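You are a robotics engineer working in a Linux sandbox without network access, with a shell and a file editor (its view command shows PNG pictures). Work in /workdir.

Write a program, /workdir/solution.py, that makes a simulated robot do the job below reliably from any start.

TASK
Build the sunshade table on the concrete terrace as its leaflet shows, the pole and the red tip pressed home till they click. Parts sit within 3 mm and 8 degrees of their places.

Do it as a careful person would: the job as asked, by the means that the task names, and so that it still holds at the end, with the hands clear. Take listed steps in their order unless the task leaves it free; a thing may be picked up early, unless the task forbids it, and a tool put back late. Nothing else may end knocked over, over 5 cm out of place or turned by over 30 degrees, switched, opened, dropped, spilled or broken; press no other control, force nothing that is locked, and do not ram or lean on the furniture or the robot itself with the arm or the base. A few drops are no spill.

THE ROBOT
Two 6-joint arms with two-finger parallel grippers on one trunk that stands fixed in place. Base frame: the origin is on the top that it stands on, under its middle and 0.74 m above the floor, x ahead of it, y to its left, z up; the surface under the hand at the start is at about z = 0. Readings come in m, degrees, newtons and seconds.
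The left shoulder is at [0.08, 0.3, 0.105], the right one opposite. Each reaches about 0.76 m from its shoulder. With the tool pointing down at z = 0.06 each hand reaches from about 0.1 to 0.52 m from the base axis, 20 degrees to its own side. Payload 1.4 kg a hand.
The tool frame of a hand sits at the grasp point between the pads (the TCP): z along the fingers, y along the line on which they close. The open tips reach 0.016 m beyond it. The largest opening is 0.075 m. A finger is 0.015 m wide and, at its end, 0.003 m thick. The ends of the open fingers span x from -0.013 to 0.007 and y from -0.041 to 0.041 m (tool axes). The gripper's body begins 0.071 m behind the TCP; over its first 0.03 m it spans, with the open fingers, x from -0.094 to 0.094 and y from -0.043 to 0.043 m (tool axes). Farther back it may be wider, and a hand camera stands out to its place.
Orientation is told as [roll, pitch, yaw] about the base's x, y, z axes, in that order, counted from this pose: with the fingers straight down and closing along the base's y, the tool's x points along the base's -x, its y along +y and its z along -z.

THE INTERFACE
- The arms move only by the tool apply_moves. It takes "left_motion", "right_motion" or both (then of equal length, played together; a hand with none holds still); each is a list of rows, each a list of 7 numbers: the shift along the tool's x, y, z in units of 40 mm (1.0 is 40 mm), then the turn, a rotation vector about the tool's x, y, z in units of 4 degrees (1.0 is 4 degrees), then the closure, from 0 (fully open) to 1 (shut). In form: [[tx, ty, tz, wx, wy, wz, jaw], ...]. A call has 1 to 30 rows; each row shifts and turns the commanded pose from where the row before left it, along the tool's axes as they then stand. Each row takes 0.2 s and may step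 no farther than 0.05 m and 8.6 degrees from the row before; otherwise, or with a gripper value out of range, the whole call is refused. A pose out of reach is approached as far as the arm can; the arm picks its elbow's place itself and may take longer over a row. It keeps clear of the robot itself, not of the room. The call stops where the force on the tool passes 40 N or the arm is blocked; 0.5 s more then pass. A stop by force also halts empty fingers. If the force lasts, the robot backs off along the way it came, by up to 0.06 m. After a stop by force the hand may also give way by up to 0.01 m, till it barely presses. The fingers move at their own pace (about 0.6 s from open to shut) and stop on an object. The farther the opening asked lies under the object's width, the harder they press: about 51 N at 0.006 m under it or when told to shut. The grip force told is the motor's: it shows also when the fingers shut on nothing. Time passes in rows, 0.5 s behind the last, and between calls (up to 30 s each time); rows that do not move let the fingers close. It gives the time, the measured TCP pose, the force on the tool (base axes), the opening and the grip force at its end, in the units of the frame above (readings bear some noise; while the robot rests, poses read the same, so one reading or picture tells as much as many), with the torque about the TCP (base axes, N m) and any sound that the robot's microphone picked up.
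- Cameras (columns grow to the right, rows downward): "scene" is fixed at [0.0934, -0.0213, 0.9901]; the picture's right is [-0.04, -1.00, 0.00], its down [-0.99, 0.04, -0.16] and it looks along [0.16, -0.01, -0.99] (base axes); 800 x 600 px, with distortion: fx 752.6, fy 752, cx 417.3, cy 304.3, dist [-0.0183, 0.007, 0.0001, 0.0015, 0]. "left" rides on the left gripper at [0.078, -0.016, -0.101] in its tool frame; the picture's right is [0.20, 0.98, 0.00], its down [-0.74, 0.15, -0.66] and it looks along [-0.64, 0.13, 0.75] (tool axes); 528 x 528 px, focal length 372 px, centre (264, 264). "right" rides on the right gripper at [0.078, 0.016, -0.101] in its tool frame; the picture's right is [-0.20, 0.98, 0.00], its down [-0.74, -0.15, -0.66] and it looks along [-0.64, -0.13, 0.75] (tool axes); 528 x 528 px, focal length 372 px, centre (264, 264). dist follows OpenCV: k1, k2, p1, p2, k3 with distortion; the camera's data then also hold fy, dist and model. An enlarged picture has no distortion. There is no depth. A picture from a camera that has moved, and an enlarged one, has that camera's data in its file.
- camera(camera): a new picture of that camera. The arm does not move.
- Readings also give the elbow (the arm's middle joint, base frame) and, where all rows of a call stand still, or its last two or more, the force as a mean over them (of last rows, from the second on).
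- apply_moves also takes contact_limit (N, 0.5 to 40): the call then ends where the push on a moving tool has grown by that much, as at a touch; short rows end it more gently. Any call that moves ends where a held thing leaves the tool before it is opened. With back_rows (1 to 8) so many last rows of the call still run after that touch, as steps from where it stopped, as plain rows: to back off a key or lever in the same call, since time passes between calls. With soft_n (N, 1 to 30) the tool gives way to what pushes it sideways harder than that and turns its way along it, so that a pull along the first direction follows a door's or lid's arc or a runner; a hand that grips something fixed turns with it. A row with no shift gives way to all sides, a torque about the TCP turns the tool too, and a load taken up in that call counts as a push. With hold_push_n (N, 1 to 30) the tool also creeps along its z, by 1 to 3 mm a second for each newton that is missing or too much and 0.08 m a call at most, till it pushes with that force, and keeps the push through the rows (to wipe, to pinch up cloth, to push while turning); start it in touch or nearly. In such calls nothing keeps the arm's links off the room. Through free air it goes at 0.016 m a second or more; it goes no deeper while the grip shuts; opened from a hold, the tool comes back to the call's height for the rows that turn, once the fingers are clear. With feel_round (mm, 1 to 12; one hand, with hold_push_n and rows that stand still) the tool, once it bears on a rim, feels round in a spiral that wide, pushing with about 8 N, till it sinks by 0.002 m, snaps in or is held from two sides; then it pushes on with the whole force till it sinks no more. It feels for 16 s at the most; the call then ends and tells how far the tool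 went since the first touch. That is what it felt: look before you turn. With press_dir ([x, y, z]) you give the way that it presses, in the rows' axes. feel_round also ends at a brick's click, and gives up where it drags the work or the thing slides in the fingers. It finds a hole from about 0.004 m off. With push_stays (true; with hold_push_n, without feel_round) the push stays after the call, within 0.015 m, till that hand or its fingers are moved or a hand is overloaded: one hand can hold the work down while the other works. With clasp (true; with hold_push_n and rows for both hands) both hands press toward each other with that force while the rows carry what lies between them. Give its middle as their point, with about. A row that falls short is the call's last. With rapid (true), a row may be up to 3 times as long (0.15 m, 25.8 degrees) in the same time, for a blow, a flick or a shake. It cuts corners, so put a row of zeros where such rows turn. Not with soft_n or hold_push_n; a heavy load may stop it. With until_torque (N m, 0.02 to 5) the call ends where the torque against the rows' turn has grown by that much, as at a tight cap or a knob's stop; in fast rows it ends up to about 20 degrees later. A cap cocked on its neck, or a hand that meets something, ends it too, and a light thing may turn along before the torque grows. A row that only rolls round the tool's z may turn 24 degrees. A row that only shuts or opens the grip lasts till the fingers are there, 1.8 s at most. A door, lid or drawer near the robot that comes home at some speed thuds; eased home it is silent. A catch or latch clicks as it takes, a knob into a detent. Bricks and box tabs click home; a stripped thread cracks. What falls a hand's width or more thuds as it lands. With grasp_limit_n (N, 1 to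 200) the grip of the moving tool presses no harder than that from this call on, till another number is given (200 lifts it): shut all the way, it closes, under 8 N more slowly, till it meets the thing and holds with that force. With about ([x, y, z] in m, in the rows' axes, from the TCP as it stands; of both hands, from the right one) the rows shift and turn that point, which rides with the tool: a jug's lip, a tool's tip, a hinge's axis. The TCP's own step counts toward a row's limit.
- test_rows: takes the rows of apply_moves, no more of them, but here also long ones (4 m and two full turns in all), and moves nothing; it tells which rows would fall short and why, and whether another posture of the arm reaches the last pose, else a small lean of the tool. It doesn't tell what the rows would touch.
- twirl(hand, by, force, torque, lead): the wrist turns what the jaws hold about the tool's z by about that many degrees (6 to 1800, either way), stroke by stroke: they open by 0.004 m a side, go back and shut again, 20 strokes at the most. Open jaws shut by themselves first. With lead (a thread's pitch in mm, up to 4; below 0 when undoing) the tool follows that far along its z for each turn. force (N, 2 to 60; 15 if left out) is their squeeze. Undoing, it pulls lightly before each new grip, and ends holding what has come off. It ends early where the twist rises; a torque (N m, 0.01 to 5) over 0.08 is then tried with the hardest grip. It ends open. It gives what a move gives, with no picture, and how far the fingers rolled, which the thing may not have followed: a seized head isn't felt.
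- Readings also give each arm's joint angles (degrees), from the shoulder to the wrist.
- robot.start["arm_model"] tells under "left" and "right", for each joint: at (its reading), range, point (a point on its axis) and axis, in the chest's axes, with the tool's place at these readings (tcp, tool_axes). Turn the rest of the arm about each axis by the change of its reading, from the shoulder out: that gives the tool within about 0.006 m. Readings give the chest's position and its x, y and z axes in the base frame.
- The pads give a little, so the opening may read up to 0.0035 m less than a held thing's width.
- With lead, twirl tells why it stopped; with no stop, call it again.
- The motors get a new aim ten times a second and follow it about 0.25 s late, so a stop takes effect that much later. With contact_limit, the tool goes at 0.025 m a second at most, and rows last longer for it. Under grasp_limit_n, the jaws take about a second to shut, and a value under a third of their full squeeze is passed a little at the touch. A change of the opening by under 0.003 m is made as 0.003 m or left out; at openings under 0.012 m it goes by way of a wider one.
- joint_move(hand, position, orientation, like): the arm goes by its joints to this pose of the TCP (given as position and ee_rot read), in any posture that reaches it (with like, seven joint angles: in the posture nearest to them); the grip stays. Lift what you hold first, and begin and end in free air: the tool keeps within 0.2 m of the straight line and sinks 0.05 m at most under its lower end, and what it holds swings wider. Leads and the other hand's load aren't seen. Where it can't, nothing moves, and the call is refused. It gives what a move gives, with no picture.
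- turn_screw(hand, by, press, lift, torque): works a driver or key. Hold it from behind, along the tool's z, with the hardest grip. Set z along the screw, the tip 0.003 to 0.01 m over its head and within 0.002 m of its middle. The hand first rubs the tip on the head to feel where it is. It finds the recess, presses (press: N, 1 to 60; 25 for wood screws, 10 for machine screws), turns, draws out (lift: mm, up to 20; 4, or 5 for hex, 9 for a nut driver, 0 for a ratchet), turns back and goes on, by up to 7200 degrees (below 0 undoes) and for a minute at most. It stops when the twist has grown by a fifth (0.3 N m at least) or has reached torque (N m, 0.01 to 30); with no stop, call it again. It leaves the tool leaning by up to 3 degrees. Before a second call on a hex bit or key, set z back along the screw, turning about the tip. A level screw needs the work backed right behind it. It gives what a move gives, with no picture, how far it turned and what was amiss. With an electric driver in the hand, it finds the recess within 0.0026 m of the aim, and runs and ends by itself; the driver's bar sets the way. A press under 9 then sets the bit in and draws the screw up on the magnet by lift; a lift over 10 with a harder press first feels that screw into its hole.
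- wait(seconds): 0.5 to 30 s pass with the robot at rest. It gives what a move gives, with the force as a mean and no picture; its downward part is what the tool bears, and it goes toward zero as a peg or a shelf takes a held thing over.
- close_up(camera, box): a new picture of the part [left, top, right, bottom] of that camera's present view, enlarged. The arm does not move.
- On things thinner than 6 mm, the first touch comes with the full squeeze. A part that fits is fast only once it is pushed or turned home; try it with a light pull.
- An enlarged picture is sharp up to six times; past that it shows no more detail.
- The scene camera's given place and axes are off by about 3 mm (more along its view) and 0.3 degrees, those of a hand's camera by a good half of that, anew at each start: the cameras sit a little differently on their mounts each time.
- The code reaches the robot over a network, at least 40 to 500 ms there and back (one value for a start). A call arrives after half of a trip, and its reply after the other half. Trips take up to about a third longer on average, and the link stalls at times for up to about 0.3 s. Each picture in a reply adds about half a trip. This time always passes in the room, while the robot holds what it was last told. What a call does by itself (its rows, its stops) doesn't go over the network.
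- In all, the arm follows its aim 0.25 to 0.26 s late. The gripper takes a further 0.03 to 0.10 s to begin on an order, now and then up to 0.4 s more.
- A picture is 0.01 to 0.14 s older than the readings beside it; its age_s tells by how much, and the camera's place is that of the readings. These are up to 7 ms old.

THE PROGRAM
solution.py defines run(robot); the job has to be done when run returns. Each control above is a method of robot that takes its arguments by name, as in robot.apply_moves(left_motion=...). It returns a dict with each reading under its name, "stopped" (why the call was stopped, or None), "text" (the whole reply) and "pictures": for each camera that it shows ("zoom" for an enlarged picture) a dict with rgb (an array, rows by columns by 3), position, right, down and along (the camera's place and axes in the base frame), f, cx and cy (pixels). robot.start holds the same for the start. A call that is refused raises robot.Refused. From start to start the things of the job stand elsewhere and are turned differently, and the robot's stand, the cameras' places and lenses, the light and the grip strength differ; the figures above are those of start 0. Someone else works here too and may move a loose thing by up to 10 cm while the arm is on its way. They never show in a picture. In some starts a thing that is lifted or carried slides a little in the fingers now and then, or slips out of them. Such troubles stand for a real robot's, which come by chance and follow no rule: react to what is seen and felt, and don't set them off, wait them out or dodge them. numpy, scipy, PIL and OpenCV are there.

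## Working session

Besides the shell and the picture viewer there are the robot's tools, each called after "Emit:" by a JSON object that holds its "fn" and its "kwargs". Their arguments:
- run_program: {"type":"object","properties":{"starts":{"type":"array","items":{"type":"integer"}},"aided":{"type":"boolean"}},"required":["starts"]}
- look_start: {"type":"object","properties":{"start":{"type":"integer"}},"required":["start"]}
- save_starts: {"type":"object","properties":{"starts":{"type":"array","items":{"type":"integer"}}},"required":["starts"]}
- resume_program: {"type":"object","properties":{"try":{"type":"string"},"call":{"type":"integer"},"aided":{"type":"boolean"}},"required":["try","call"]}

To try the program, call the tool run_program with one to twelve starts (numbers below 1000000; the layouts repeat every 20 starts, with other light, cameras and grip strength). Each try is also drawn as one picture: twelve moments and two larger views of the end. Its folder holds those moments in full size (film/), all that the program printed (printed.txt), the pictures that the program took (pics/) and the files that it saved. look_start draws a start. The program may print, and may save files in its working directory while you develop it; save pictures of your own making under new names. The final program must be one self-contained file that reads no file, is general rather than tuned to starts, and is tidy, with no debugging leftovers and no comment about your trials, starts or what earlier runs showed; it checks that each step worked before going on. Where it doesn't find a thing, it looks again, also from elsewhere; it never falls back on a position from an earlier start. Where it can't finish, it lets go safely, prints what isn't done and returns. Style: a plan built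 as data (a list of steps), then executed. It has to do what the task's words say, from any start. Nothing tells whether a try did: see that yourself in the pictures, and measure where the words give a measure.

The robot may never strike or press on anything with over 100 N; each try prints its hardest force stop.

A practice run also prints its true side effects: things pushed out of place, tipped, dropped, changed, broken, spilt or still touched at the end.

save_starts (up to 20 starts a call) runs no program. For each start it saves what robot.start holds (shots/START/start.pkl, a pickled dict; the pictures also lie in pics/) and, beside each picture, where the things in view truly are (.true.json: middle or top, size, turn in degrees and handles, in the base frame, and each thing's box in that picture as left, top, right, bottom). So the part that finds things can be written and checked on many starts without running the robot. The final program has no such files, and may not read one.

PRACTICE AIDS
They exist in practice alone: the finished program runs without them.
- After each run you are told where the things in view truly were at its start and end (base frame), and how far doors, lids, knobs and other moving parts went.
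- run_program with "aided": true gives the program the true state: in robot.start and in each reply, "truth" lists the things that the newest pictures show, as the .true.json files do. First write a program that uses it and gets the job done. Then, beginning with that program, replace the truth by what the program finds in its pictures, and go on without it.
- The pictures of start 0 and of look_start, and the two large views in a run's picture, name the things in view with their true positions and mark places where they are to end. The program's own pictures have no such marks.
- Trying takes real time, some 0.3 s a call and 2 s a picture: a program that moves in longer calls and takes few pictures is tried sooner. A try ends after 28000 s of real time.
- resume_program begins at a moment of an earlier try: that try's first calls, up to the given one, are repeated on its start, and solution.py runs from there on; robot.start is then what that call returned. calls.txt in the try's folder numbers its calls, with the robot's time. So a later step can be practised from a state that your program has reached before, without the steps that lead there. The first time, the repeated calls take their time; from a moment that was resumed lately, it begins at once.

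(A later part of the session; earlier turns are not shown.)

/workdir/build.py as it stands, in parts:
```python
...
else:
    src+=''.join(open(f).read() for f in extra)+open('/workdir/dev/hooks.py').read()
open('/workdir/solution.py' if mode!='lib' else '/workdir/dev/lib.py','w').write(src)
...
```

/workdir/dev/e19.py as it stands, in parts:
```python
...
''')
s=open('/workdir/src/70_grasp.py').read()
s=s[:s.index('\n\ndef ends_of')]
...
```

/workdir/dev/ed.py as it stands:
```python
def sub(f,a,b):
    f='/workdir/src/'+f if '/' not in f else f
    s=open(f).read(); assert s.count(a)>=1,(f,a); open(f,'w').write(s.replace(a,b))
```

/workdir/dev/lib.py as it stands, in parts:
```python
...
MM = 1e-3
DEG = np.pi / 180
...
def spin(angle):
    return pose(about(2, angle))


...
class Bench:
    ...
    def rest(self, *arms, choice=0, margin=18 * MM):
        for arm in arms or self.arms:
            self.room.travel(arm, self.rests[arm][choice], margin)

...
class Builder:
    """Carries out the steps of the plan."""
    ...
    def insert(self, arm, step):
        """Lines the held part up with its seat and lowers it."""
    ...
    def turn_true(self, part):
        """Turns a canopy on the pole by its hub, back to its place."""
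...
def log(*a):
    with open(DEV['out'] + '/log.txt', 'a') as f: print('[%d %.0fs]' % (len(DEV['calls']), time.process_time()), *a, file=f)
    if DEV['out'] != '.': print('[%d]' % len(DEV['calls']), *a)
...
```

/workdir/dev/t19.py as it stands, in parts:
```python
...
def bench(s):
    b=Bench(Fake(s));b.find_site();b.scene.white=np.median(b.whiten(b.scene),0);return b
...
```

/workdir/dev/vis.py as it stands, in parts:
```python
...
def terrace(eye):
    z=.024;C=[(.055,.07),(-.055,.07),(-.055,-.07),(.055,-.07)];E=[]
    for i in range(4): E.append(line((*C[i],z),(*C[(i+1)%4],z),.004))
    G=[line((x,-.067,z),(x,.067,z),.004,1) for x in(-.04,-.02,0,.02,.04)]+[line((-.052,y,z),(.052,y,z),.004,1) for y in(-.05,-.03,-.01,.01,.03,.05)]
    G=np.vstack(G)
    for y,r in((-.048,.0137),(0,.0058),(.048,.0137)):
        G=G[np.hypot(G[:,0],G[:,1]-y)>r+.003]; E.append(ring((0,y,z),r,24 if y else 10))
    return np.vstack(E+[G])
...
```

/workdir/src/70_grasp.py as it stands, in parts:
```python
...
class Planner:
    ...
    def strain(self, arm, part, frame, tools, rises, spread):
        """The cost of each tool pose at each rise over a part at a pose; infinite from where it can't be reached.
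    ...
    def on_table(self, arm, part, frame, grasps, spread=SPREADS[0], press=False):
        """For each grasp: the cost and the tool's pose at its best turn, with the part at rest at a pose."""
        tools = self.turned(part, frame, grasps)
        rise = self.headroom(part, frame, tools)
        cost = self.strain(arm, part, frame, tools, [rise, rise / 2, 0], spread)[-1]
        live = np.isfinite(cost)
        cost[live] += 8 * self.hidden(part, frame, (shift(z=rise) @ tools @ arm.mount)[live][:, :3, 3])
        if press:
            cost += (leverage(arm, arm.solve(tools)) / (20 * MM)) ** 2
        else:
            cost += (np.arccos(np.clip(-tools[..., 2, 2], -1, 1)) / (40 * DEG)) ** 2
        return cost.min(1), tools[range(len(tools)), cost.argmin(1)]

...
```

```bash
cd /workdir && cat > /tmp/e9.py <<'EOF'
import sys;sys.path.insert(0,'/workdir/dev')
from ed import sub
sub('70_grasp.py',"""        cost = self.strain(arm, part, frame, tools, [rise, rise / 2, 0], spread)[-1]
""","""        short = (1 - self.care) * 2.5 * MM  # at a pinch, the fingers may come to rest on something just before the end
        cost = self.strain(arm, part, frame, tools, [rise, rise / 2, short], spread)[-1]
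""")
EOF
python3 /tmp/e9.py; cat > dev/turn.py <<'EOF'

_review = Builder.review
_done = set()
def _rv(self):
    built = self.bench.built()
    n = len(built)
    if n in (7, 9) and n not in _done:
        _done.add(n)
        part = built[6 if n == 7 else 7]
        self.bench.rest()
        seat = part.seat
        part.seat = seat @ spin((14 if n == 7 else -16) * DEG)
        log('MISTURN', part.name)
        try: self.turn_true(part)
        finally: part.seat = seat; part.pose = self.bench.terrace.pose @ seat
    return _review(self)
Builder.review = _rv
EOF
python3 build.py lib; python3 dev/t20.py 0 5 10 17; python3 build.py dev dev/turn.py
```

```text
lib 2249 lines
0 FAIL | FAIL | l 4 t15 L20 | FAIL | FAIL | FAIL | FAIL | FAIL | FAIL 126s
5 FAIL | FAIL | l 5 t22 L39 | FAIL | FAIL | FAIL | FAIL | FAIL | FAIL 145s
10 FAIL | FAIL | r 5 t22 L38 | FAIL | FAIL | FAIL | FAIL | FAIL | FAIL 108s
17 FAIL | FAIL | l 5 t22 L41 | FAIL | FAIL | FAIL | FAIL | FAIL | FAIL 140s
dev 2266 lines
```

Emit:
{"fn": "run_program", "kwargs": {"starts": [40,42,43,44,46,47,48,49,50,52,55,57], "aided": true}}

```text
start 40: the program ran to its end; ended at 1719 s after 980 calls; force stops 0; side effects: none; picture: runs/025_start40/film.png
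truly, at the start (base frame, m): toy stool middle [0.247, -0.026, 0.025], turned -84.0 degrees; toy stool middle [0.327, -0.31, 0.013], turned -153.0 degrees; short paper sleeve middle [0.241, 0.05, 0.021], turned 106.0 degrees; round table top middle [0.38, 0.17, 0.015], turned -90.0 degrees; long paper sleeve middle [0.256, 0.115, 0.031], turned 121.0 degrees; large canopy middle [0.38, -0.147, 0.027], turned -90.0 degrees; small canopy middle [0.241, -0.289, 0.018], turned 42.0 degrees; bamboo pole middle [0.385, 0.262, 0.084], turned 90.0 degrees; sunshade tip middle [0.241, 0.262, 0.013], turned 106.0 degrees; water chute middle [0.438, -0.567, 0.048], turned -90.0 degrees; wooden parts holder middle [0.41, -0.575, 0.044], turned -90.0 degrees; sunshade work board middle [0.34, 0.02, 0.012], turned -90.0 degrees; concrete terrace middle [0.33, 0.02, 0.015], turned -90.0 degrees; sunshade table leaflet middle [0.586, 0.017, 0.133], turned -92.0 degrees
truly, at the end (base frame, m): toy stool middle [0.33, 0.067, 0.029], turned -63.0 degrees; toy stool middle [0.33, -0.029, 0.029], turned 21.0 degrees; short paper sleeve middle [0.33, 0.02, 0.039], turned 96.0 degrees; long paper sleeve middle [0.33, 0.019, 0.087], turned 117.0 degrees; large canopy middle [0.33, 0.017, 0.109], turned -90.0 degrees; small canopy middle [0.33, 0.019, 0.132], turned 144.0 degrees; sunshade tip middle [0.33, 0.019, 0.158], turned 84.0 degrees; tower staircase middle [0.275, -0.5, 0.035], turned -90.0 degrees; concrete terrace middle [0.33, 0.019, 0.015], turned -90.0 degrees; sunshade work board middle [0.34, 0.02, 0.012], turned -90.0 degrees
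table top onto the pole: the round table top has not found its way in
red tip onto the pole: the small canopy had been turned
The sunshade table is built.

start 42: the program ran to its end; ended at 1809 s after 975 calls; force stops 0; side effects: none; picture: runs/025_start42/film.png
truly, at the start (base frame, m): toy stool middle [0.173, 0.139, 0.025], turned 156.0 degrees; toy stool middle [0.191, -0.015, 0.025], turned -18.0 degrees; short paper sleeve middle [0.316, 0.285, 0.015], turned 176.0 degrees; round table top middle [0.33, 0.12, 0.015], turned -90.0 degrees; long paper sleeve middle [0.156, 0.214, 0.025], turned -46.0 degrees; large canopy middle [0.33, -0.197, 0.027], turned -90.0 degrees; small canopy middle [0.349, -0.323, 0.02], turned 0.0 degrees; bamboo pole middle [0.335, 0.212, 0.084], turned 90.0 degrees; sunshade tip middle [0.154, -0.078, 0.007], turned 142.0 degrees; sunshade table leaflet middle [0.544, 0.089, 0.133], turned -91.0 degrees; concrete terrace middle [0.28, -0.03, 0.015], turned -90.0 degrees; sunshade work board middle [0.29, -0.03, 0.012], turned -90.0 degrees; wooden parts holder middle [0.36, -0.625, 0.044], turned -90.0 degrees
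truly, at the end (base frame, m): toy stool middle [0.28, -0.078, 0.029], turned 117.0 degrees; toy stool middle [0.279, 0.019, 0.029], turned 2.0 degrees; round table top middle [0.279, -0.029, 0.058], turned -109.0 degrees; large canopy middle [0.281, -0.031, 0.109], turned -49.0 degrees; small canopy middle [0.281, -0.028, 0.132], turned 32.0 degrees; sunshade tip middle [0.279, -0.029, 0.158], turned -64.0 degrees; slide tower middle [0.225, -0.63, 0.041], turned -90.0 degrees; tower staircase middle [0.225, -0.55, 0.035], turned -90.0 degrees
small canopy onto the pole: the large canopy had been turned
small canopy onto the pole: the large canopy had been turned
red tip onto the pole: the small canopy had been turned
The sunshade table is built.

start 43: the program ran to its end; ended at 1738 s after 1076 calls; force stops 0; side effects: none; picture: runs/025_start43/film.png
truly, at the start (base frame, m): toy stool middle [0.188, 0.102, 0.013], turned 86.0 degrees; toy stool middle [0.226, -0.162, 0.025], turned -101.0 degrees; short paper sleeve middle [0.34, 0.264, 0.021], turned -101.0 degrees; round table top middle [0.38, 0.17, 0.015], turned -90.0 degrees; long paper sleeve middle [0.326, 0.187, 0.031], turned 100.0 degrees; large canopy middle [0.38, -0.147, 0.027], turned -90.0 degrees; small canopy middle [0.231, -0.277, 0.018], turned -127.0 degrees; bamboo pole middle [0.385, 0.262, 0.084], turned 90.0 degrees; sunshade tip middle [0.231, 0.142, 0.013], turned 108.0 degrees; water chute middle [0.438, -0.567, 0.048], turned -90.0 degrees; wooden parts holder middle [0.41, -0.575, 0.044], turned -90.0 degrees; beaded lane line middle [0.375, -0.575, 0.023], turned -90.0 degrees; sunshade work board middle [0.34, 0.02, 0.012], turned -90.0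 degrees; concrete terrace middle [0.33, 0.02, 0.015], turned -90.0 degrees; sunshade table leaflet middle [0.594, -0.03, 0.133], turned -91.0 degrees
truly, at the end (base frame, m): toy stool middle [0.33, -0.027, 0.029], turned -147.0 degrees; short paper sleeve middle [0.329, 0.021, 0.039], turned -142.0 degrees; round table top middle [0.329, 0.021, 0.058], turned -109.0 degrees; long paper sleeve middle [0.329, 0.021, 0.087], turned 73.0 degrees; large canopy middle [0.331, 0.019, 0.109], turned -52.0 degrees; small canopy middle [0.331, 0.02, 0.132], turned -9.0 degrees; sunshade tip middle [0.33, 0.021, 0.158], turned 97.0 degrees; beaded lane line middle [0.375, -0.575, 0.023], turned -90.0 degrees; wooden parts holder middle [0.41, -0.575, 0.044], turned -90.0 degrees; water chute middle [0.438, -0.567, 0.048], turned -90.0 degrees; concrete terrace middle [0.33, 0.021, 0.015], turned -90.0 degrees; sunshade work board middle [0.34, 0.02, 0.012], turned -90.0 degrees
small canopy onto the pole: the large canopy had been turned
red tip onto the pole: the small canopy had been turned
The sunshade table is built.

start 44: the program ran to its end; ended at 1620 s after 996 calls; force stops 0; side effects: none; picture: runs/025_start44/film.png
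truly, at the start (base frame, m): toy stool middle [0.225, -0.227, 0.025], turned -17.0 degrees; toy stool middle [0.372, -0.315, 0.025], turned -78.0 degrees; short paper sleeve middle [0.231, -0.1, 0.021], turned 56.0 degrees; round table top middle [0.38, 0.12, 0.015], turned -90.0 degrees; long paper sleeve middle [0.339, 0.216, 0.031], turned 65.0 degrees; large canopy middle [0.38, -0.197, 0.027], turned -90.0 degrees; small canopy middle [0.231, -0.329, 0.018], turned 83.0 degrees; bamboo pole middle [0.385, 0.212, 0.084], turned 90.0 degrees; sunshade tip middle [0.343, 0.309, 0.007], turned -107.0 degrees; concrete terrace middle [0.33, -0.03, 0.015], turned -90.0 degrees; tower staircase middle [0.275, -0.55, 0.035], turned -90.0 degrees; sunshade work board middle [0.34, -0.03, 0.012], turned -90.0 degrees; water chute middle [0.438, -0.617, 0.048], turned -90.0 degrees; wooden parts holder middle [0.41, -0.625, 0.044], turned -90.0 degrees; beaded lane line middle [0.375, -0.625, 0.023], turned -90.0 degrees; sunshade table leaflet middle [0.583, -0.002, 0.133], turned -92.0 degrees
truly, at the end (base frame, m): toy stool middle [0.33, -0.079, 0.029], turned 33.0 degrees; short paper sleeve middle [0.331, -0.031, 0.039], turned 74.0 degrees; round table top middle [0.331, -0.031, 0.058], turned -118.0 degrees; long paper sleeve middle [0.331, -0.031, 0.087], turned 17.0 degrees; large canopy middle [0.332, -0.032, 0.109], turned -49.0 degrees; small canopy middle [0.33, -0.031, 0.132], turned -171.0 degrees; bamboo pole middle [0.331, -0.031, 0.084], turned 22.0 degrees; sunshade tip middle [0.33, -0.031, 0.158], turned 124.0 degrees
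small canopy onto the pole: the large canopy had been turned
red tip onto the pole: the small canopy had been turned
red tip onto the pole: the small canopy had been turned
The sunshade table is built.

start 46: the program ran to its end; ended at 1717 s after 1036 calls; force stops 0; side effects: none; picture: runs/025_start46/film.png
truly, at the start (base frame, m): toy stool middle [0.144, -0.211, 0.025], turned 110.0 degrees; toy stool middle [0.133, -0.058, 0.025], turned 87.0 degrees; short paper sleeve middle [0.229, 0.295, 0.021], turned 46.0 degrees; round table top middle [0.28, 0.17, 0.015], turned -90.0 degrees; long paper sleeve middle [0.111, 0.052, 0.025], turned 21.0 degrees; large canopy middle [0.28, -0.147, 0.027], turned -90.0 degrees; small canopy middle [0.225, -0.277, 0.02], turned 161.0 degrees; bamboo pole middle [0.285, 0.262, 0.084], turned 90.0 degrees; sunshade tip middle [0.37, 0.287, 0.007], turned 107.0 degrees; sunshade table leaflet middle [0.514, 0.062, 0.133], turned -91.0 degrees; water chute middle [0.338, -0.567, 0.048], turned -90.0 degrees; wooden parts holder middle [0.31, -0.575, 0.044], turned -90.0 degrees; beaded lane line middle [0.275, -0.575, 0.023], turned -90.0 degrees; tower staircase middle [0.175, -0.5, 0.035], turned -90.0 degrees; sunshade work board middle [0.24, 0.02, 0.012], turned -90.0 degrees; concrete terrace middle [0.23, 0.02, 0.015], turned -90.0 degrees
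truly, at the end (base frame, m): toy stool middle [0.229, -0.028, 0.029], turned 69.0 degrees; toy stool middle [0.23, 0.068, 0.029], turned 77.0 degrees; short paper sleeve middle [0.23, 0.02, 0.039], turned 37.0 degrees; round table top middle [0.23, 0.02, 0.058], turned -80.0 degrees; large canopy middle [0.23, 0.018, 0.109], turned -86.0 degrees; small canopy middle [0.229, 0.02, 0.132], turned 152.0 degrees; sunshade tip middle [0.23, 0.02, 0.158], turned 52.0 degrees; sunshade work board middle [0.24, 0.02, 0.012], turned -90.0 degrees; concrete terrace middle [0.23, 0.02, 0.015], turned -90.0 degrees; slide tower middle [0.175, -0.58, 0.041], turned -90.0 degrees; tower staircase middle [0.175, -0.5, 0.035], turned -90.0 degrees
short sleeve onto the pole: the short blue sleeve has not found its way in
small canopy onto the pole: the large canopy had been turned
red tip onto the pole: the small canopy had been turned
The sunshade table is built.

start 47: the program ran to its end; ended at 1591 s after 892 calls; force stops 0; side effects: none; picture: runs/025_start47/film.png
truly, at the start (base frame, m): toy stool middle [0.18, -0.114, 0.025], turned -70.0 degrees; toy stool middle [0.134, -0.162, 0.025], turned 13.0 degrees; short paper sleeve middle [0.207, 0.316, 0.021], turned -126.0 degrees; round table top middle [0.28, 0.17, 0.015], turned -90.0 degrees; long paper sleeve middle [0.216, 0.198, 0.031], turned -36.0 degrees; large canopy middle [0.28, -0.147, 0.027], turned -90.0 degrees; small canopy middle [0.278, -0.274, 0.02], turned 20.0 degrees; bamboo pole middle [0.285, 0.262, 0.084], turned 90.0 degrees; sunshade tip middle [0.145, 0.087, 0.013], turned 17.0 degrees; wooden parts holder middle [0.31, -0.575, 0.044], turned -90.0 degrees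; sunshade table leaflet middle [0.484, -0.001, 0.133], turned -90.0 degrees; beaded lane line middle [0.275, -0.575, 0.023], turned -90.0 degrees; tower staircase middle [0.175, -0.5, 0.035], turned -90.0 degrees; sunshade work board middle [0.24, 0.02, 0.012], turned -90.0 degrees; concrete terrace middle [0.23, 0.02, 0.015], turned -90.0 degrees; slide tower middle [0.175, -0.58, 0.041], turned -90.0 degrees
truly, at the end (base frame, m): toy stool middle [0.23, -0.028, 0.029], turned 162.0 degrees; round table top middle [0.23, 0.02, 0.058], turned -118.0 degrees; long paper sleeve middle [0.23, 0.02, 0.087], turned -52.0 degrees; large canopy middle [0.231, 0.018, 0.109], turned -54.0 degrees; small canopy middle [0.23, 0.021, 0.132], turned 69.0 degrees; bamboo pole middle [0.23, 0.02, 0.084], turned 40.0 degrees; sunshade tip middle [0.23, 0.02, 0.158], turned -5.0 degrees; slide tower middle [0.175, -0.58, 0.041], turned -90.0 degrees; tower staircase middle [0.175, -0.5, 0.035], turned -90.0 degrees; wooden parts holder middle [0.31, -0.575, 0.044], turned -90.0 degrees
red tip onto the pole: the left arm was stopped: stopped in row 9 (left hand): the held thing left the tool; the commanded pose is now the measured one
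red tip onto the pole: the red tip is no longer where it was
red tip onto the pole: the small canopy had been turned
red tip onto the pole: the small canopy had been turned
The sunshade table is built.

start 48: the program ran to its end; ended at 1575 s after 1019 calls; force stops 0; side effects: none; picture: runs/025_start48/film.png
truly, at the start (base frame, m): toy stool middle [0.228, 0.012, 0.025], turned 164.0 degrees; toy stool middle [0.265, -0.12, 0.025], turned -90.0 degrees; short paper sleeve middle [0.208, 0.353, 0.015], turned -154.0 degrees; round table top middle [0.38, 0.22, 0.015], turned -90.0 degrees; long paper sleeve middle [0.45, 0.36, 0.031], turned -60.0 degrees; large canopy middle [0.38, -0.097, 0.027], turned -90.0 degrees; small canopy middle [0.328, -0.212, 0.02], turned -169.0 degrees; bamboo pole middle [0.385, 0.312, 0.084], turned 90.0 degrees; sunshade tip middle [0.307, 0.266, 0.013], turned 47.0 degrees; water chute middle [0.438, -0.517, 0.048], turned -90.0 degrees; wooden parts holder middle [0.41, -0.525, 0.044], turned -90.0 degrees; beaded lane line middle [0.375, -0.525, 0.023], turned -90.0 degrees; sunshade work board middle [0.34, 0.07, 0.012], turned -90.0 degrees; concrete terrace middle [0.33, 0.07, 0.015], turned -90.0 degrees; sunshade table leaflet middle [0.593, 0.098, 0.133], turned -92.0 degrees
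truly, at the end (base frame, m): toy stool middle [0.33, 0.118, 0.029], turned -155.0 degrees; toy stool middle [0.33, 0.023, 0.029], turned -99.0 degrees; short paper sleeve middle [0.33, 0.07, 0.039], turned 87.0 degrees; round table top middle [0.33, 0.07, 0.058], turned -107.0 degrees; large canopy middle [0.329, 0.068, 0.109], turned -84.0 degrees; small canopy middle [0.329, 0.069, 0.132], turned -131.0 degrees; sunshade tip middle [0.33, 0.07, 0.158], turned 122.0 degrees; concrete terrace middle [0.33, 0.07, 0.015], turned -90.0 degrees; sunshade work board middle [0.34, 0.07, 0.012], turned -90.0 degrees
small canopy onto the pole: the large canopy had been turned
red tip onto the pole: the small canopy had been turned
The sunshade table is built.

start 49: the program ran to its end; ended at 1480 s after 937 calls; force stops 0; side effects: none; picture: runs/025_start49/film.png
truly, at the start (base frame, m): toy stool middle [0.249, -0.298, 0.025], turned -146.0 degrees; toy stool middle [0.191, -0.227, 0.013], turned -78.0 degrees; short paper sleeve middle [0.282, 0.252, 0.021], turned 75.0 degrees; round table top middle [0.38, 0.12, 0.015], turned -90.0 degrees; long paper sleeve middle [0.439, 0.22, 0.031], turned 12.0 degrees; large canopy middle [0.363, -0.178, 0.027], turned 89.0 degrees; small canopy middle [0.328, -0.324, 0.02], turned 159.0 degrees; bamboo pole middle [0.385, 0.212, 0.084], turned 90.0 degrees; sunshade tip middle [0.243, 0.022, 0.013], turned 126.0 degrees; concrete terrace middle [0.33, -0.03, 0.015], turned -90.0 degrees; tower staircase middle [0.275, -0.55, 0.035], turned -90.0 degrees; sunshade work board middle [0.34, -0.03, 0.012], turned -90.0 degrees; sunshade table leaflet middle [0.592, -0.039, 0.133], turned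 -90.0 degrees; water chute middle [0.438, -0.617, 0.048], turned -90.0 degrees; wooden parts holder middle [0.41, -0.625, 0.044], turned -90.0 degrees; beaded lane line middle [0.375, -0.625, 0.023], turned -90.0 degrees
truly, at the end (base frame, m): toy stool middle [0.33, 0.019, 0.029], turned -76.0 degrees; toy stool middle [0.33, -0.078, 0.029], turned 111.0 degrees; round table top middle [0.33, -0.03, 0.058], turned -117.0 degrees; large canopy middle [0.329, -0.028, 0.109], turned 110.0 degrees; small canopy middle [0.329, -0.03, 0.132], turned -167.0 degrees; sunshade tip middle [0.33, -0.03, 0.158], turned -85.0 degrees; tower staircase middle [0.275, -0.55, 0.035], turned -90.0 degrees; slide tower middle [0.275, -0.63, 0.041], turned -90.0 degrees; beaded lane line middle [0.375, -0.625, 0.023], turned -90.0 degrees; water chute middle [0.438, -0.617, 0.048], turned -90.0 degrees; wooden parts holder middle [0.41, -0.625, 0.044], turned -90.0 degrees; striped lifebuoy middle [0.225, -0.695, 0.007], turned -90.0 degrees
small canopy onto the pole: the large canopy had been turned
red tip onto the pole: the small canopy had been turned
red tip onto the pole: the small canopy had been turned
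The sunshade table is built.

start 50: the program ran to its end; ended at 1627 s after 1015 calls; force stops 0; side effects: none; picture: runs/025_start50/film.png
truly, at the start (base frame, m): toy stool middle [0.247, -0.13, 0.025], turned -108.0 degrees; toy stool middle [0.595, -0.262, 0.025], turned 160.0 degrees; short paper sleeve middle [0.248, 0.211, 0.015], turned 132.0 degrees; round table top middle [0.29, 0.035, 0.015], turned -45.0 degrees; long paper sleeve middle [0.144, 0.01, 0.031], turned -9.0 degrees; large canopy middle [0.514, -0.189, 0.027], turned -45.0 degrees; small canopy middle [0.511, -0.385, 0.018], turned -12.0 degrees; bamboo pole middle [0.228, 0.104, 0.084], turned 135.0 degrees; sunshade tip middle [0.313, -0.183, 0.013], turned 53.0 degrees; concrete terrace middle [0.361, -0.106, 0.015], turned -45.0 degrees; sunshade work board middle [0.368, -0.099, 0.012], turned -45.0 degrees; sunshade table leaflet middle [0.552, 0.069, 0.133], turned -43.0 degrees; tower staircase middle [0.689, -0.513, 0.035], turned -45.0 degrees
truly, at the end (base frame, m): toy stool middle [0.328, -0.071, 0.029], turned -113.0 degrees; short paper sleeve middle [0.361, -0.106, 0.039], turned 93.0 degrees; large canopy middle [0.363, -0.107, 0.109], turned -46.0 degrees; small canopy middle [0.362, -0.104, 0.132], turned 74.0 degrees; sunshade tip middle [0.361, -0.106, 0.158], turned -72.0 degrees
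table top onto the pole: the left arm was stopped: stopped in row 1 (left hand): the held thing left the tool; the commanded pose is now the measured one
small canopy onto the pole: the large canopy had been turned
red tip onto the pole: the small canopy had been turned
red tip onto the pole: the small canopy had been turned
The sunshade table is built.

start 52: the program ran to its end; ended at 1294 s after 903 calls; force stops 0; side effects: none; picture: runs/025_start52/film.png
truly, at the start (base frame, m): toy stool middle [0.287, -0.267, 0.025], turned -113.0 degrees; toy stool middle [0.23, 0.061, 0.025], turned 121.0 degrees; short paper sleeve middle [0.421, 0.24, 0.007], turned 179.0 degrees; round table top middle [0.38, 0.07, 0.015], turned -90.0 degrees; long paper sleeve middle [0.335, 0.215, 0.031], turned -47.0 degrees; large canopy middle [0.417, -0.287, 0.027], turned 171.0 degrees; small canopy middle [0.286, -0.375, 0.02], turned -23.0 degrees; bamboo pole middle [0.385, 0.162, 0.084], turned 90.0 degrees; sunshade tip middle [0.25, 0.141, 0.013], turned 146.0 degrees; concrete terrace middle [0.33, -0.08, 0.015], turned -90.0 degrees; sunshade work board middle [0.34, -0.08, 0.012], turned -90.0 degrees; sunshade table leaflet middle [0.606, -0.062, 0.133], turned -91.0 degrees; tower staircase middle [0.275, -0.6, 0.035], turned -90.0 degrees; water chute middle [0.438, -0.667, 0.048], turned -90.0 degrees; wooden parts holder middle [0.41, -0.675, 0.044], turned -90.0 degrees; beaded lane line middle [0.375, -0.675, 0.023], turned -90.0 degrees
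truly, at the end (base frame, m): toy stool middle [0.33, -0.031, 0.029], turned -73.0 degrees; short paper sleeve middle [0.331, -0.08, 0.039], turned 118.0 degrees; round table top middle [0.331, -0.08, 0.058], turned -100.0 degrees; large canopy middle [0.329, -0.081, 0.109], turned -168.0 degrees; small canopy middle [0.331, -0.079, 0.132], turned 70.0 degrees; bamboo pole middle [0.33, -0.08, 0.084], turned 11.0 degrees; sunshade tip middle [0.33, -0.08, 0.158], turned 72.0 degrees; water chute middle [0.438, -0.667, 0.048], turned -90.0 degrees; wooden parts holder middle [0.41, -0.675, 0.044], turned -90.0 degrees; tower staircase middle [0.275, -0.6, 0.035], turned -90.0 degrees; beaded lane line middle [0.375, -0.675, 0.023], turned -90.0 degrees; sunshade table leaflet middle [0.606, -0.062, 0.133], turned -91.0 degrees; concrete terrace middle [0.33, -0.08, 0.015], turned -90.0 degrees; sunshade work board middle [0.34, -0.08, 0.012], turned -90.0 degrees; slide tower middle [0.275, -0.68, 0.041], turned -90.0 degrees
pole into the terrace: the right arm was stopped: out of reach
long sleeve onto the pole: the long pink sleeve is no longer where it was
small canopy onto the pole: the large canopy had been turned
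red tip onto the pole: the small canopy had been turned
The sunshade table is built.

start 55: the program ran to its end; ended at 1881 s after 1034 calls; force stops 0; side effects: none; picture: runs/025_start55/film.png
truly, at the start (base frame, m): toy stool middle [0.226, -0.08, 0.025], turned 117.0 degrees; toy stool middle [0.192, 0.019, 0.013], turned 66.0 degrees; short paper sleeve middle [0.432, 0.265, 0.021], turned 28.0 degrees; round table top middle [0.38, 0.12, 0.015], turned -90.0 degrees; long paper sleeve middle [0.26, 0.264, 0.031], turned -29.0 degrees; large canopy middle [0.38, -0.197, 0.027], turned -90.0 degrees; small canopy middle [0.239, -0.322, 0.019], turned -82.0 degrees; bamboo pole middle [0.385, 0.212, 0.084], turned 90.0 degrees; sunshade tip middle [0.221, 0.162, 0.013], turned -57.0 degrees; concrete terrace middle [0.33, -0.03, 0.015], turned -90.0 degrees; sunshade work board middle [0.34, -0.03, 0.012], turned -90.0 degrees; sunshade table leaflet middle [0.61, 0.039, 0.133], turned -92.0 degrees; wooden parts holder middle [0.41, -0.625, 0.044], turned -90.0 degrees
truly, at the end (base frame, m): toy stool middle [0.33, 0.018, 0.029], turned 148.0 degrees; toy stool middle [0.331, -0.078, 0.029], turned -152.0 degrees; large canopy middle [0.332, -0.031, 0.109], turned -50.0 degrees; small canopy middle [0.331, -0.029, 0.132], turned 28.0 degrees; sunshade tip middle [0.33, -0.03, 0.158], turned -148.0 degrees; tower staircase middle [0.275, -0.55, 0.035], turned -90.0 degrees; beaded lane line middle [0.375, -0.625, 0.023], turned -90.0 degrees; wooden parts holder middle [0.41, -0.625, 0.044], turned -90.0 degrees; water chute middle [0.438, -0.617, 0.048], turned -90.0 degrees
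small canopy onto the pole: the large canopy had been turned
red tip onto the pole: the red tip is no longer where it was
red tip onto the pole: the small canopy had been turned
The sunshade table is built.

start 57: the program ran to its end; ended at 1757 s after 1059 calls; force stops 0; side effects: none; picture: runs/025_start57/film.png
truly, at the start (base frame, m): toy stool middle [0.133, 0.013, 0.013], turned -92.0 degrees; toy stool middle [0.18, -0.09, 0.025], turned 86.0 degrees; short paper sleeve middle [0.185, 0.09, 0.021], turned 74.0 degrees; round table top middle [0.33, 0.12, 0.015], turned -90.0 degrees; long paper sleeve middle [0.185, 0.16, 0.031], turned 149.0 degrees; large canopy middle [0.33, -0.197, 0.027], turned -90.0 degrees; small canopy middle [0.157, -0.244, 0.018], turned -2.0 degrees; bamboo pole middle [0.335, 0.212, 0.084], turned 90.0 degrees; sunshade tip middle [0.159, 0.24, 0.008], turned -162.0 degrees; concrete terrace middle [0.28, -0.03, 0.015], turned -90.0 degrees; sunshade work board middle [0.29, -0.03, 0.012], turned -90.0 degrees; sunshade table leaflet middle [0.541, 0.003, 0.133], turned -89.0 degrees; tower staircase middle [0.225, -0.55, 0.035], turned -90.0 degrees; wooden parts holder middle [0.36, -0.625, 0.044], turned -90.0 degrees; beaded lane line middle [0.325, -0.625, 0.023], turned -90.0 degrees
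truly, at the end (base frame, m): toy stool middle [0.28, -0.079, 0.029], turned -23.0 degrees; toy stool middle [0.28, 0.018, 0.029], turned 179.0 degrees; short paper sleeve middle [0.279, -0.03, 0.039], turned 55.0 degrees; round table top middle [0.28, -0.031, 0.058], turned -114.0 degrees; large canopy middle [0.281, -0.032, 0.109], turned -50.0 degrees; small canopy middle [0.279, -0.03, 0.132], turned 74.0 degrees; sunshade tip middle [0.28, -0.031, 0.158], turned -142.0 degrees
stool into the left well: the stool is no longer where it was
small canopy onto the pole: the large canopy had been turned
red tip onto the pole: the small canopy had been turned
red tip onto the pole: the small canopy had been turned
The sunshade table is built.
```

```bash
cd /workdir; grep -n "find_site" dev/t19.py; for s in 40 42 44 47 48 49 50 57; do echo "#### $s"; grep -A0 "MISTURN\|turning by\|review.*turn [3-9]\.\|review.*turn [12][0-9]" runs/025_start$s/log.txt | cut -c1-110 | tr '\n' ';' | sed 's/  */ /g'; echo; done; for s in 40 46 47 50 52 57; do echo "#### $s"; grep -n -B5 "TROUBLE" runs/025_start$s/log.txt | grep -v "support\|review\|turning\|had been\|^--\|gripped\|relook" | cut -c1-210; done
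```

```text
11:    b=Bench(Fake(s));b.find_site();b.scene.white=np.median(b.whiten(b.scene),0);return b
#### 40
[743 175s] MISTURN large canopy;--;[762 177s] turning by 14.3 got 0.3;--;[927 230s] MISTURN small canopy;--;[940 231s] turning by -16.6 got -0.4;--;[952 234s] review small canopy [ 1.4 -0. 0.6] turn 15.2;--;[966 236s] turning by 15.7 got 0.5;--;[978 238s] review small canopy [ 2. -0.1 1.6] turn 6.3;--;[980 240s] review small canopy [ 2. -0.1 1.6] turn 6.2;
#### 42
[610 158s] MISTURN large canopy;--;[628 161s] turning by 14.3 got 0.0;[639 163s] review large canopy [ 0.4 -0.8 0.8] turn 13.0;--;[656 166s] turning by -12.9 got -0.3;--;[669 168s] review large canopy [ 0.7 -0.6 1.1] turn 9.7;--;[683 170s] turning by 9.8 got 0.0;--;[917 257s] MISTURN small canopy;--;[930 262s] turning by -16.0 got -0.5;--;[941 266s] review small canopy [0.4 0.2 0.1] turn 17.4;--;[960 270s] turning by 17.3 got 0.4;
#### 44
[614 176s] MISTURN large canopy;--;[630 177s] turning by 14.3 got 0.8;[639 179s] review large canopy [ 1.5 -1. 2. ] turn 12.8;--;[654 181s] turning by -11.9 got -0.2;--;[922 249s] MISTURN small canopy;--;[936 252s] turning by -15.8 got -0.1;--;[946 254s] review small canopy [ 1.6 -1. 1.3] turn 6.8;--;[957 256s] turning by 7.1 got -0.1;--;[970 259s] review small canopy [-0.2 1.4 -1. ] turn 11.2;--;[982 261s] turning by 11.4 got 0.8;
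#### 47
[566 154s] MISTURN large canopy;--;[583 156s] turning by 14.5 got 0.4;[592 158s] review large canopy [0.1 0. 0.5] turn 4.4;--;[657 170s] review large canopy [ 0. 0.6 -1.5] turn 4.4;--;[686 200s] review large canopy [ 0.1 0.4 -0.8] turn 4.4;--;[697 223s] review large canopy [ 0.1 0.4 -0.8] turn 4.4;--;[808 281s] MISTURN small canopy;--;[823 283s] turning by -16.0 got -0.7;[832 285s] review large canopy [ 0.5 -0.1 0.1] turn 4.4;--;[833 286s] review small canopy [ 0.1 -0.5 0.2] turn 19.7;--;[846 289s] turning by -19.9 got -0.3;--;[859 290s] review large canopy [ 0.6 -0.1 -0.3] turn 4.4;--;[860 291s] review small canopy [ 0.6 -1.4 2.1] turn 6.8;--;[876 294s] turning by -7.3 got -0.7;--;[888 296s] review large canopy [ 0.6 -0.6 0.9] turn 4.4;--;[891 298s] review large canopy [ 0.6 -0.6 0.9] turn 4.4;
#### 48
[679 174s] MISTURN large canopy;--;[698 175s] turning by 14.3 got 0.4;[706 176s] review large canopy [ 0.9 -0.3 0.7] turn 14.0;--;[723 177s] turning by -13.7 got -0.2;--;[735 178s] review large canopy [ 1.3 -1.6 1.1] turn 5.6;--;[809 194s] review large canopy [ 0.4 -0.9 0.2] turn 5.6;--;[958 253s] MISTURN small canopy;--;[978 254s] turning by -16.8 got -0.1;[986 256s] review large canopy [ 0.1 -0.3 -0.4] turn 5.6;--;[987 257s] review small canopy [ 1.6 -1.5 1.6] turn 16.1;--;[1006 259s] turning by 15.8 got 0.3;--;[1016 261s] review large canopy [ 0.1 -0.3 -0.4] turn 5.6;--;[1018 263s] review large canopy [ 0.1 -0.3 -0.4] turn 5.6;
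#### 49
[596 145s] MISTURN large canopy;--;[613 146s] turning by 13.9 got 0.6;[621 148s] review large canopy [-0.5 -0.5 0.8] turn 12.1;--;[638 149s] turning by -12.7 got -0.2;--;[856 229s] MISTURN small canopy;--;[871 231s] turning by -15.9 got -0.3;--;[880 234s] review small canopy [-0.5 -0.4 1.2] turn 16.1;--;[894 236s] turning by 16.4 got 0.2;--;[907 239s] review small canopy [-0.9 -0.9 1.1] turn 16.7;--;[921 241s] turning by -16.2 got -0.6;
#### 50
[656 161s] MISTURN large canopy;--;[674 163s] turning by 13.8 got 0.5;[684 165s] review large canopy [ 0.7 1.2 -1.8] turn 13.4;--;[703 167s] turning by -13.7 got 0.1;--;[924 241s] MISTURN small canopy;--;[942 243s] turning by -16.2 got -0.4;--;[953 246s] review small canopy [ 1. 2.1 -2.9] turn 16.0;--;[971 248s] turning by 15.2 got -0.0;--;[986 250s] review small canopy [ 0.1 0.7 -0.6] turn 17.8;--;[1000 253s] turning by 17.2 got 0.5;
#### 57
[640 200s] MISTURN large canopy;--;[658 203s] turning by 13.9 got -0.2;[669 206s] review large canopy [ 0.6 -0.4 0.5] turn 13.8;--;[691 210s] turning by -14.1 got -0.2;--;[973 524s] MISTURN small canopy;--;[987 527s] turning by -19.4 got -0.2;--;[999 531s] review small canopy [ 1. -0.5 0.6] turn 20.0;--;[1011 533s] turning by 16.1 got -0.0;--;[1027 535s] review small canopy [-0.2 0.1 -0.4] turn 9.6;--;[1043 538s] turning by 5.8 got 0.2;--;[1057 542s] review small canopy [ 1.4 -1.9 1.7] turn 4.5;--;[1059 544s] review small canopy [ 1.4 -1.9 1.7] turn 4.5;
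#### 40
145-[475 132s]   wriggled from 6.8 to [ 1.2  3.4 -7.2]
146-[495 133s]   wriggled from 6.4 to [-0.5  1.8 -6.7]
147-[505 133s]   entered, left 6.7
149-[507 133s]   measured [  1.    0.8 102.8] tilt [-0.6 -0.7] turn -0.3
150:[507 133s] TROUBLE the round table top has not found its way in
#### 46
132-[382 137s]   wriggled from 7.0 to [-2.3 -0.9 -6.5]
133-[395 137s]   wriggled from 6.7 to [-0.9 -1.3 -6.8]
134-[406 137s]   entered, left 6.7
136-[408 137s]   measured [ -2.    1.7 133.2] tilt [ 0.6 -0.4] turn 0.1
137:[408 137s] TROUBLE the short blue sleeve has not found its way in
#### 47
225-[679 198s]   in hand [ 0.4  0.4 -0.1] [ 0.  -0.   0.3] width 13.2
226-[680 199s] TEXT ['stopped in row 9 (left hand): the held thing left the tool; the commanded pose is now the measured one'] stopped in row 9 (left hand): the held thing left the tool; the commanded pose is n
227:[680 199s] TROUBLE the left arm was stopped: stopped in row 9 (left hand): the held thing left the tool; the commanded pose is now the measured one
235-[690 203s]   at red tip [-29.8 128.   13. ] tilt 90.8 err [-0.4  0.   0. ] true tilt 91
236-[690 204s] plan red tip left 27.2
237-[693 222s]   propped 0.00 for 0.00 tilt 126.7
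240:[693 222s] TROUBLE the red tip is no longer where it was
#### 50
129-[407 107s] plan round table top left 4.9
133-[425 108s] TEXT ['stopped in row 1 (left hand): the held thing left the tool; the commanded pose is now the measured one'] stopped in row 1 (left hand): the held thing left the tool; the commanded pose is n
134:[425 108s] TROUBLE the left arm was stopped: stopped in row 1 (left hand): the held thing left the tool; the commanded pose is now the measured one
#### 52
89-[209 86s]   in hand [-1.   0.3  0.4] [-0.2 -0.1  0.1] width 7.0
91-[213 87s]   in hand [-1.2  0.  -0.3] [-0.1  0.1  0.1] width 7.0
92-[215 93s] TEXT ['right hand out of reach, approached as far as the arm can: row 17 (row 17: the arm would meet the other arm; short by 0.004 m and 6.0 degrees)'] None
93:[215 93s] TROUBLE the right arm was stopped: out of reach
144-[451 124s] ===== long sleeve onto the pole
145-[455 124s] terrace [-0. -0.  0.] -0.0 deg 0.98 163
146-[455 127s] plan long pink sleeve left 2.0
149:[458 127s] TROUBLE the long pink sleeve is no longer where it was
#### 57
48-[81 70s] plan stool None inf
49-[81 73s]   via [ 226.3 -177.3   17.8] [-0.3  0.9  0.1] right 11.2, onward 7.3
50-[86 76s]   propped 0.30 for 0.13 tilt 24.9
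53:[86 76s] TROUBLE the stool is no longer where it was
```

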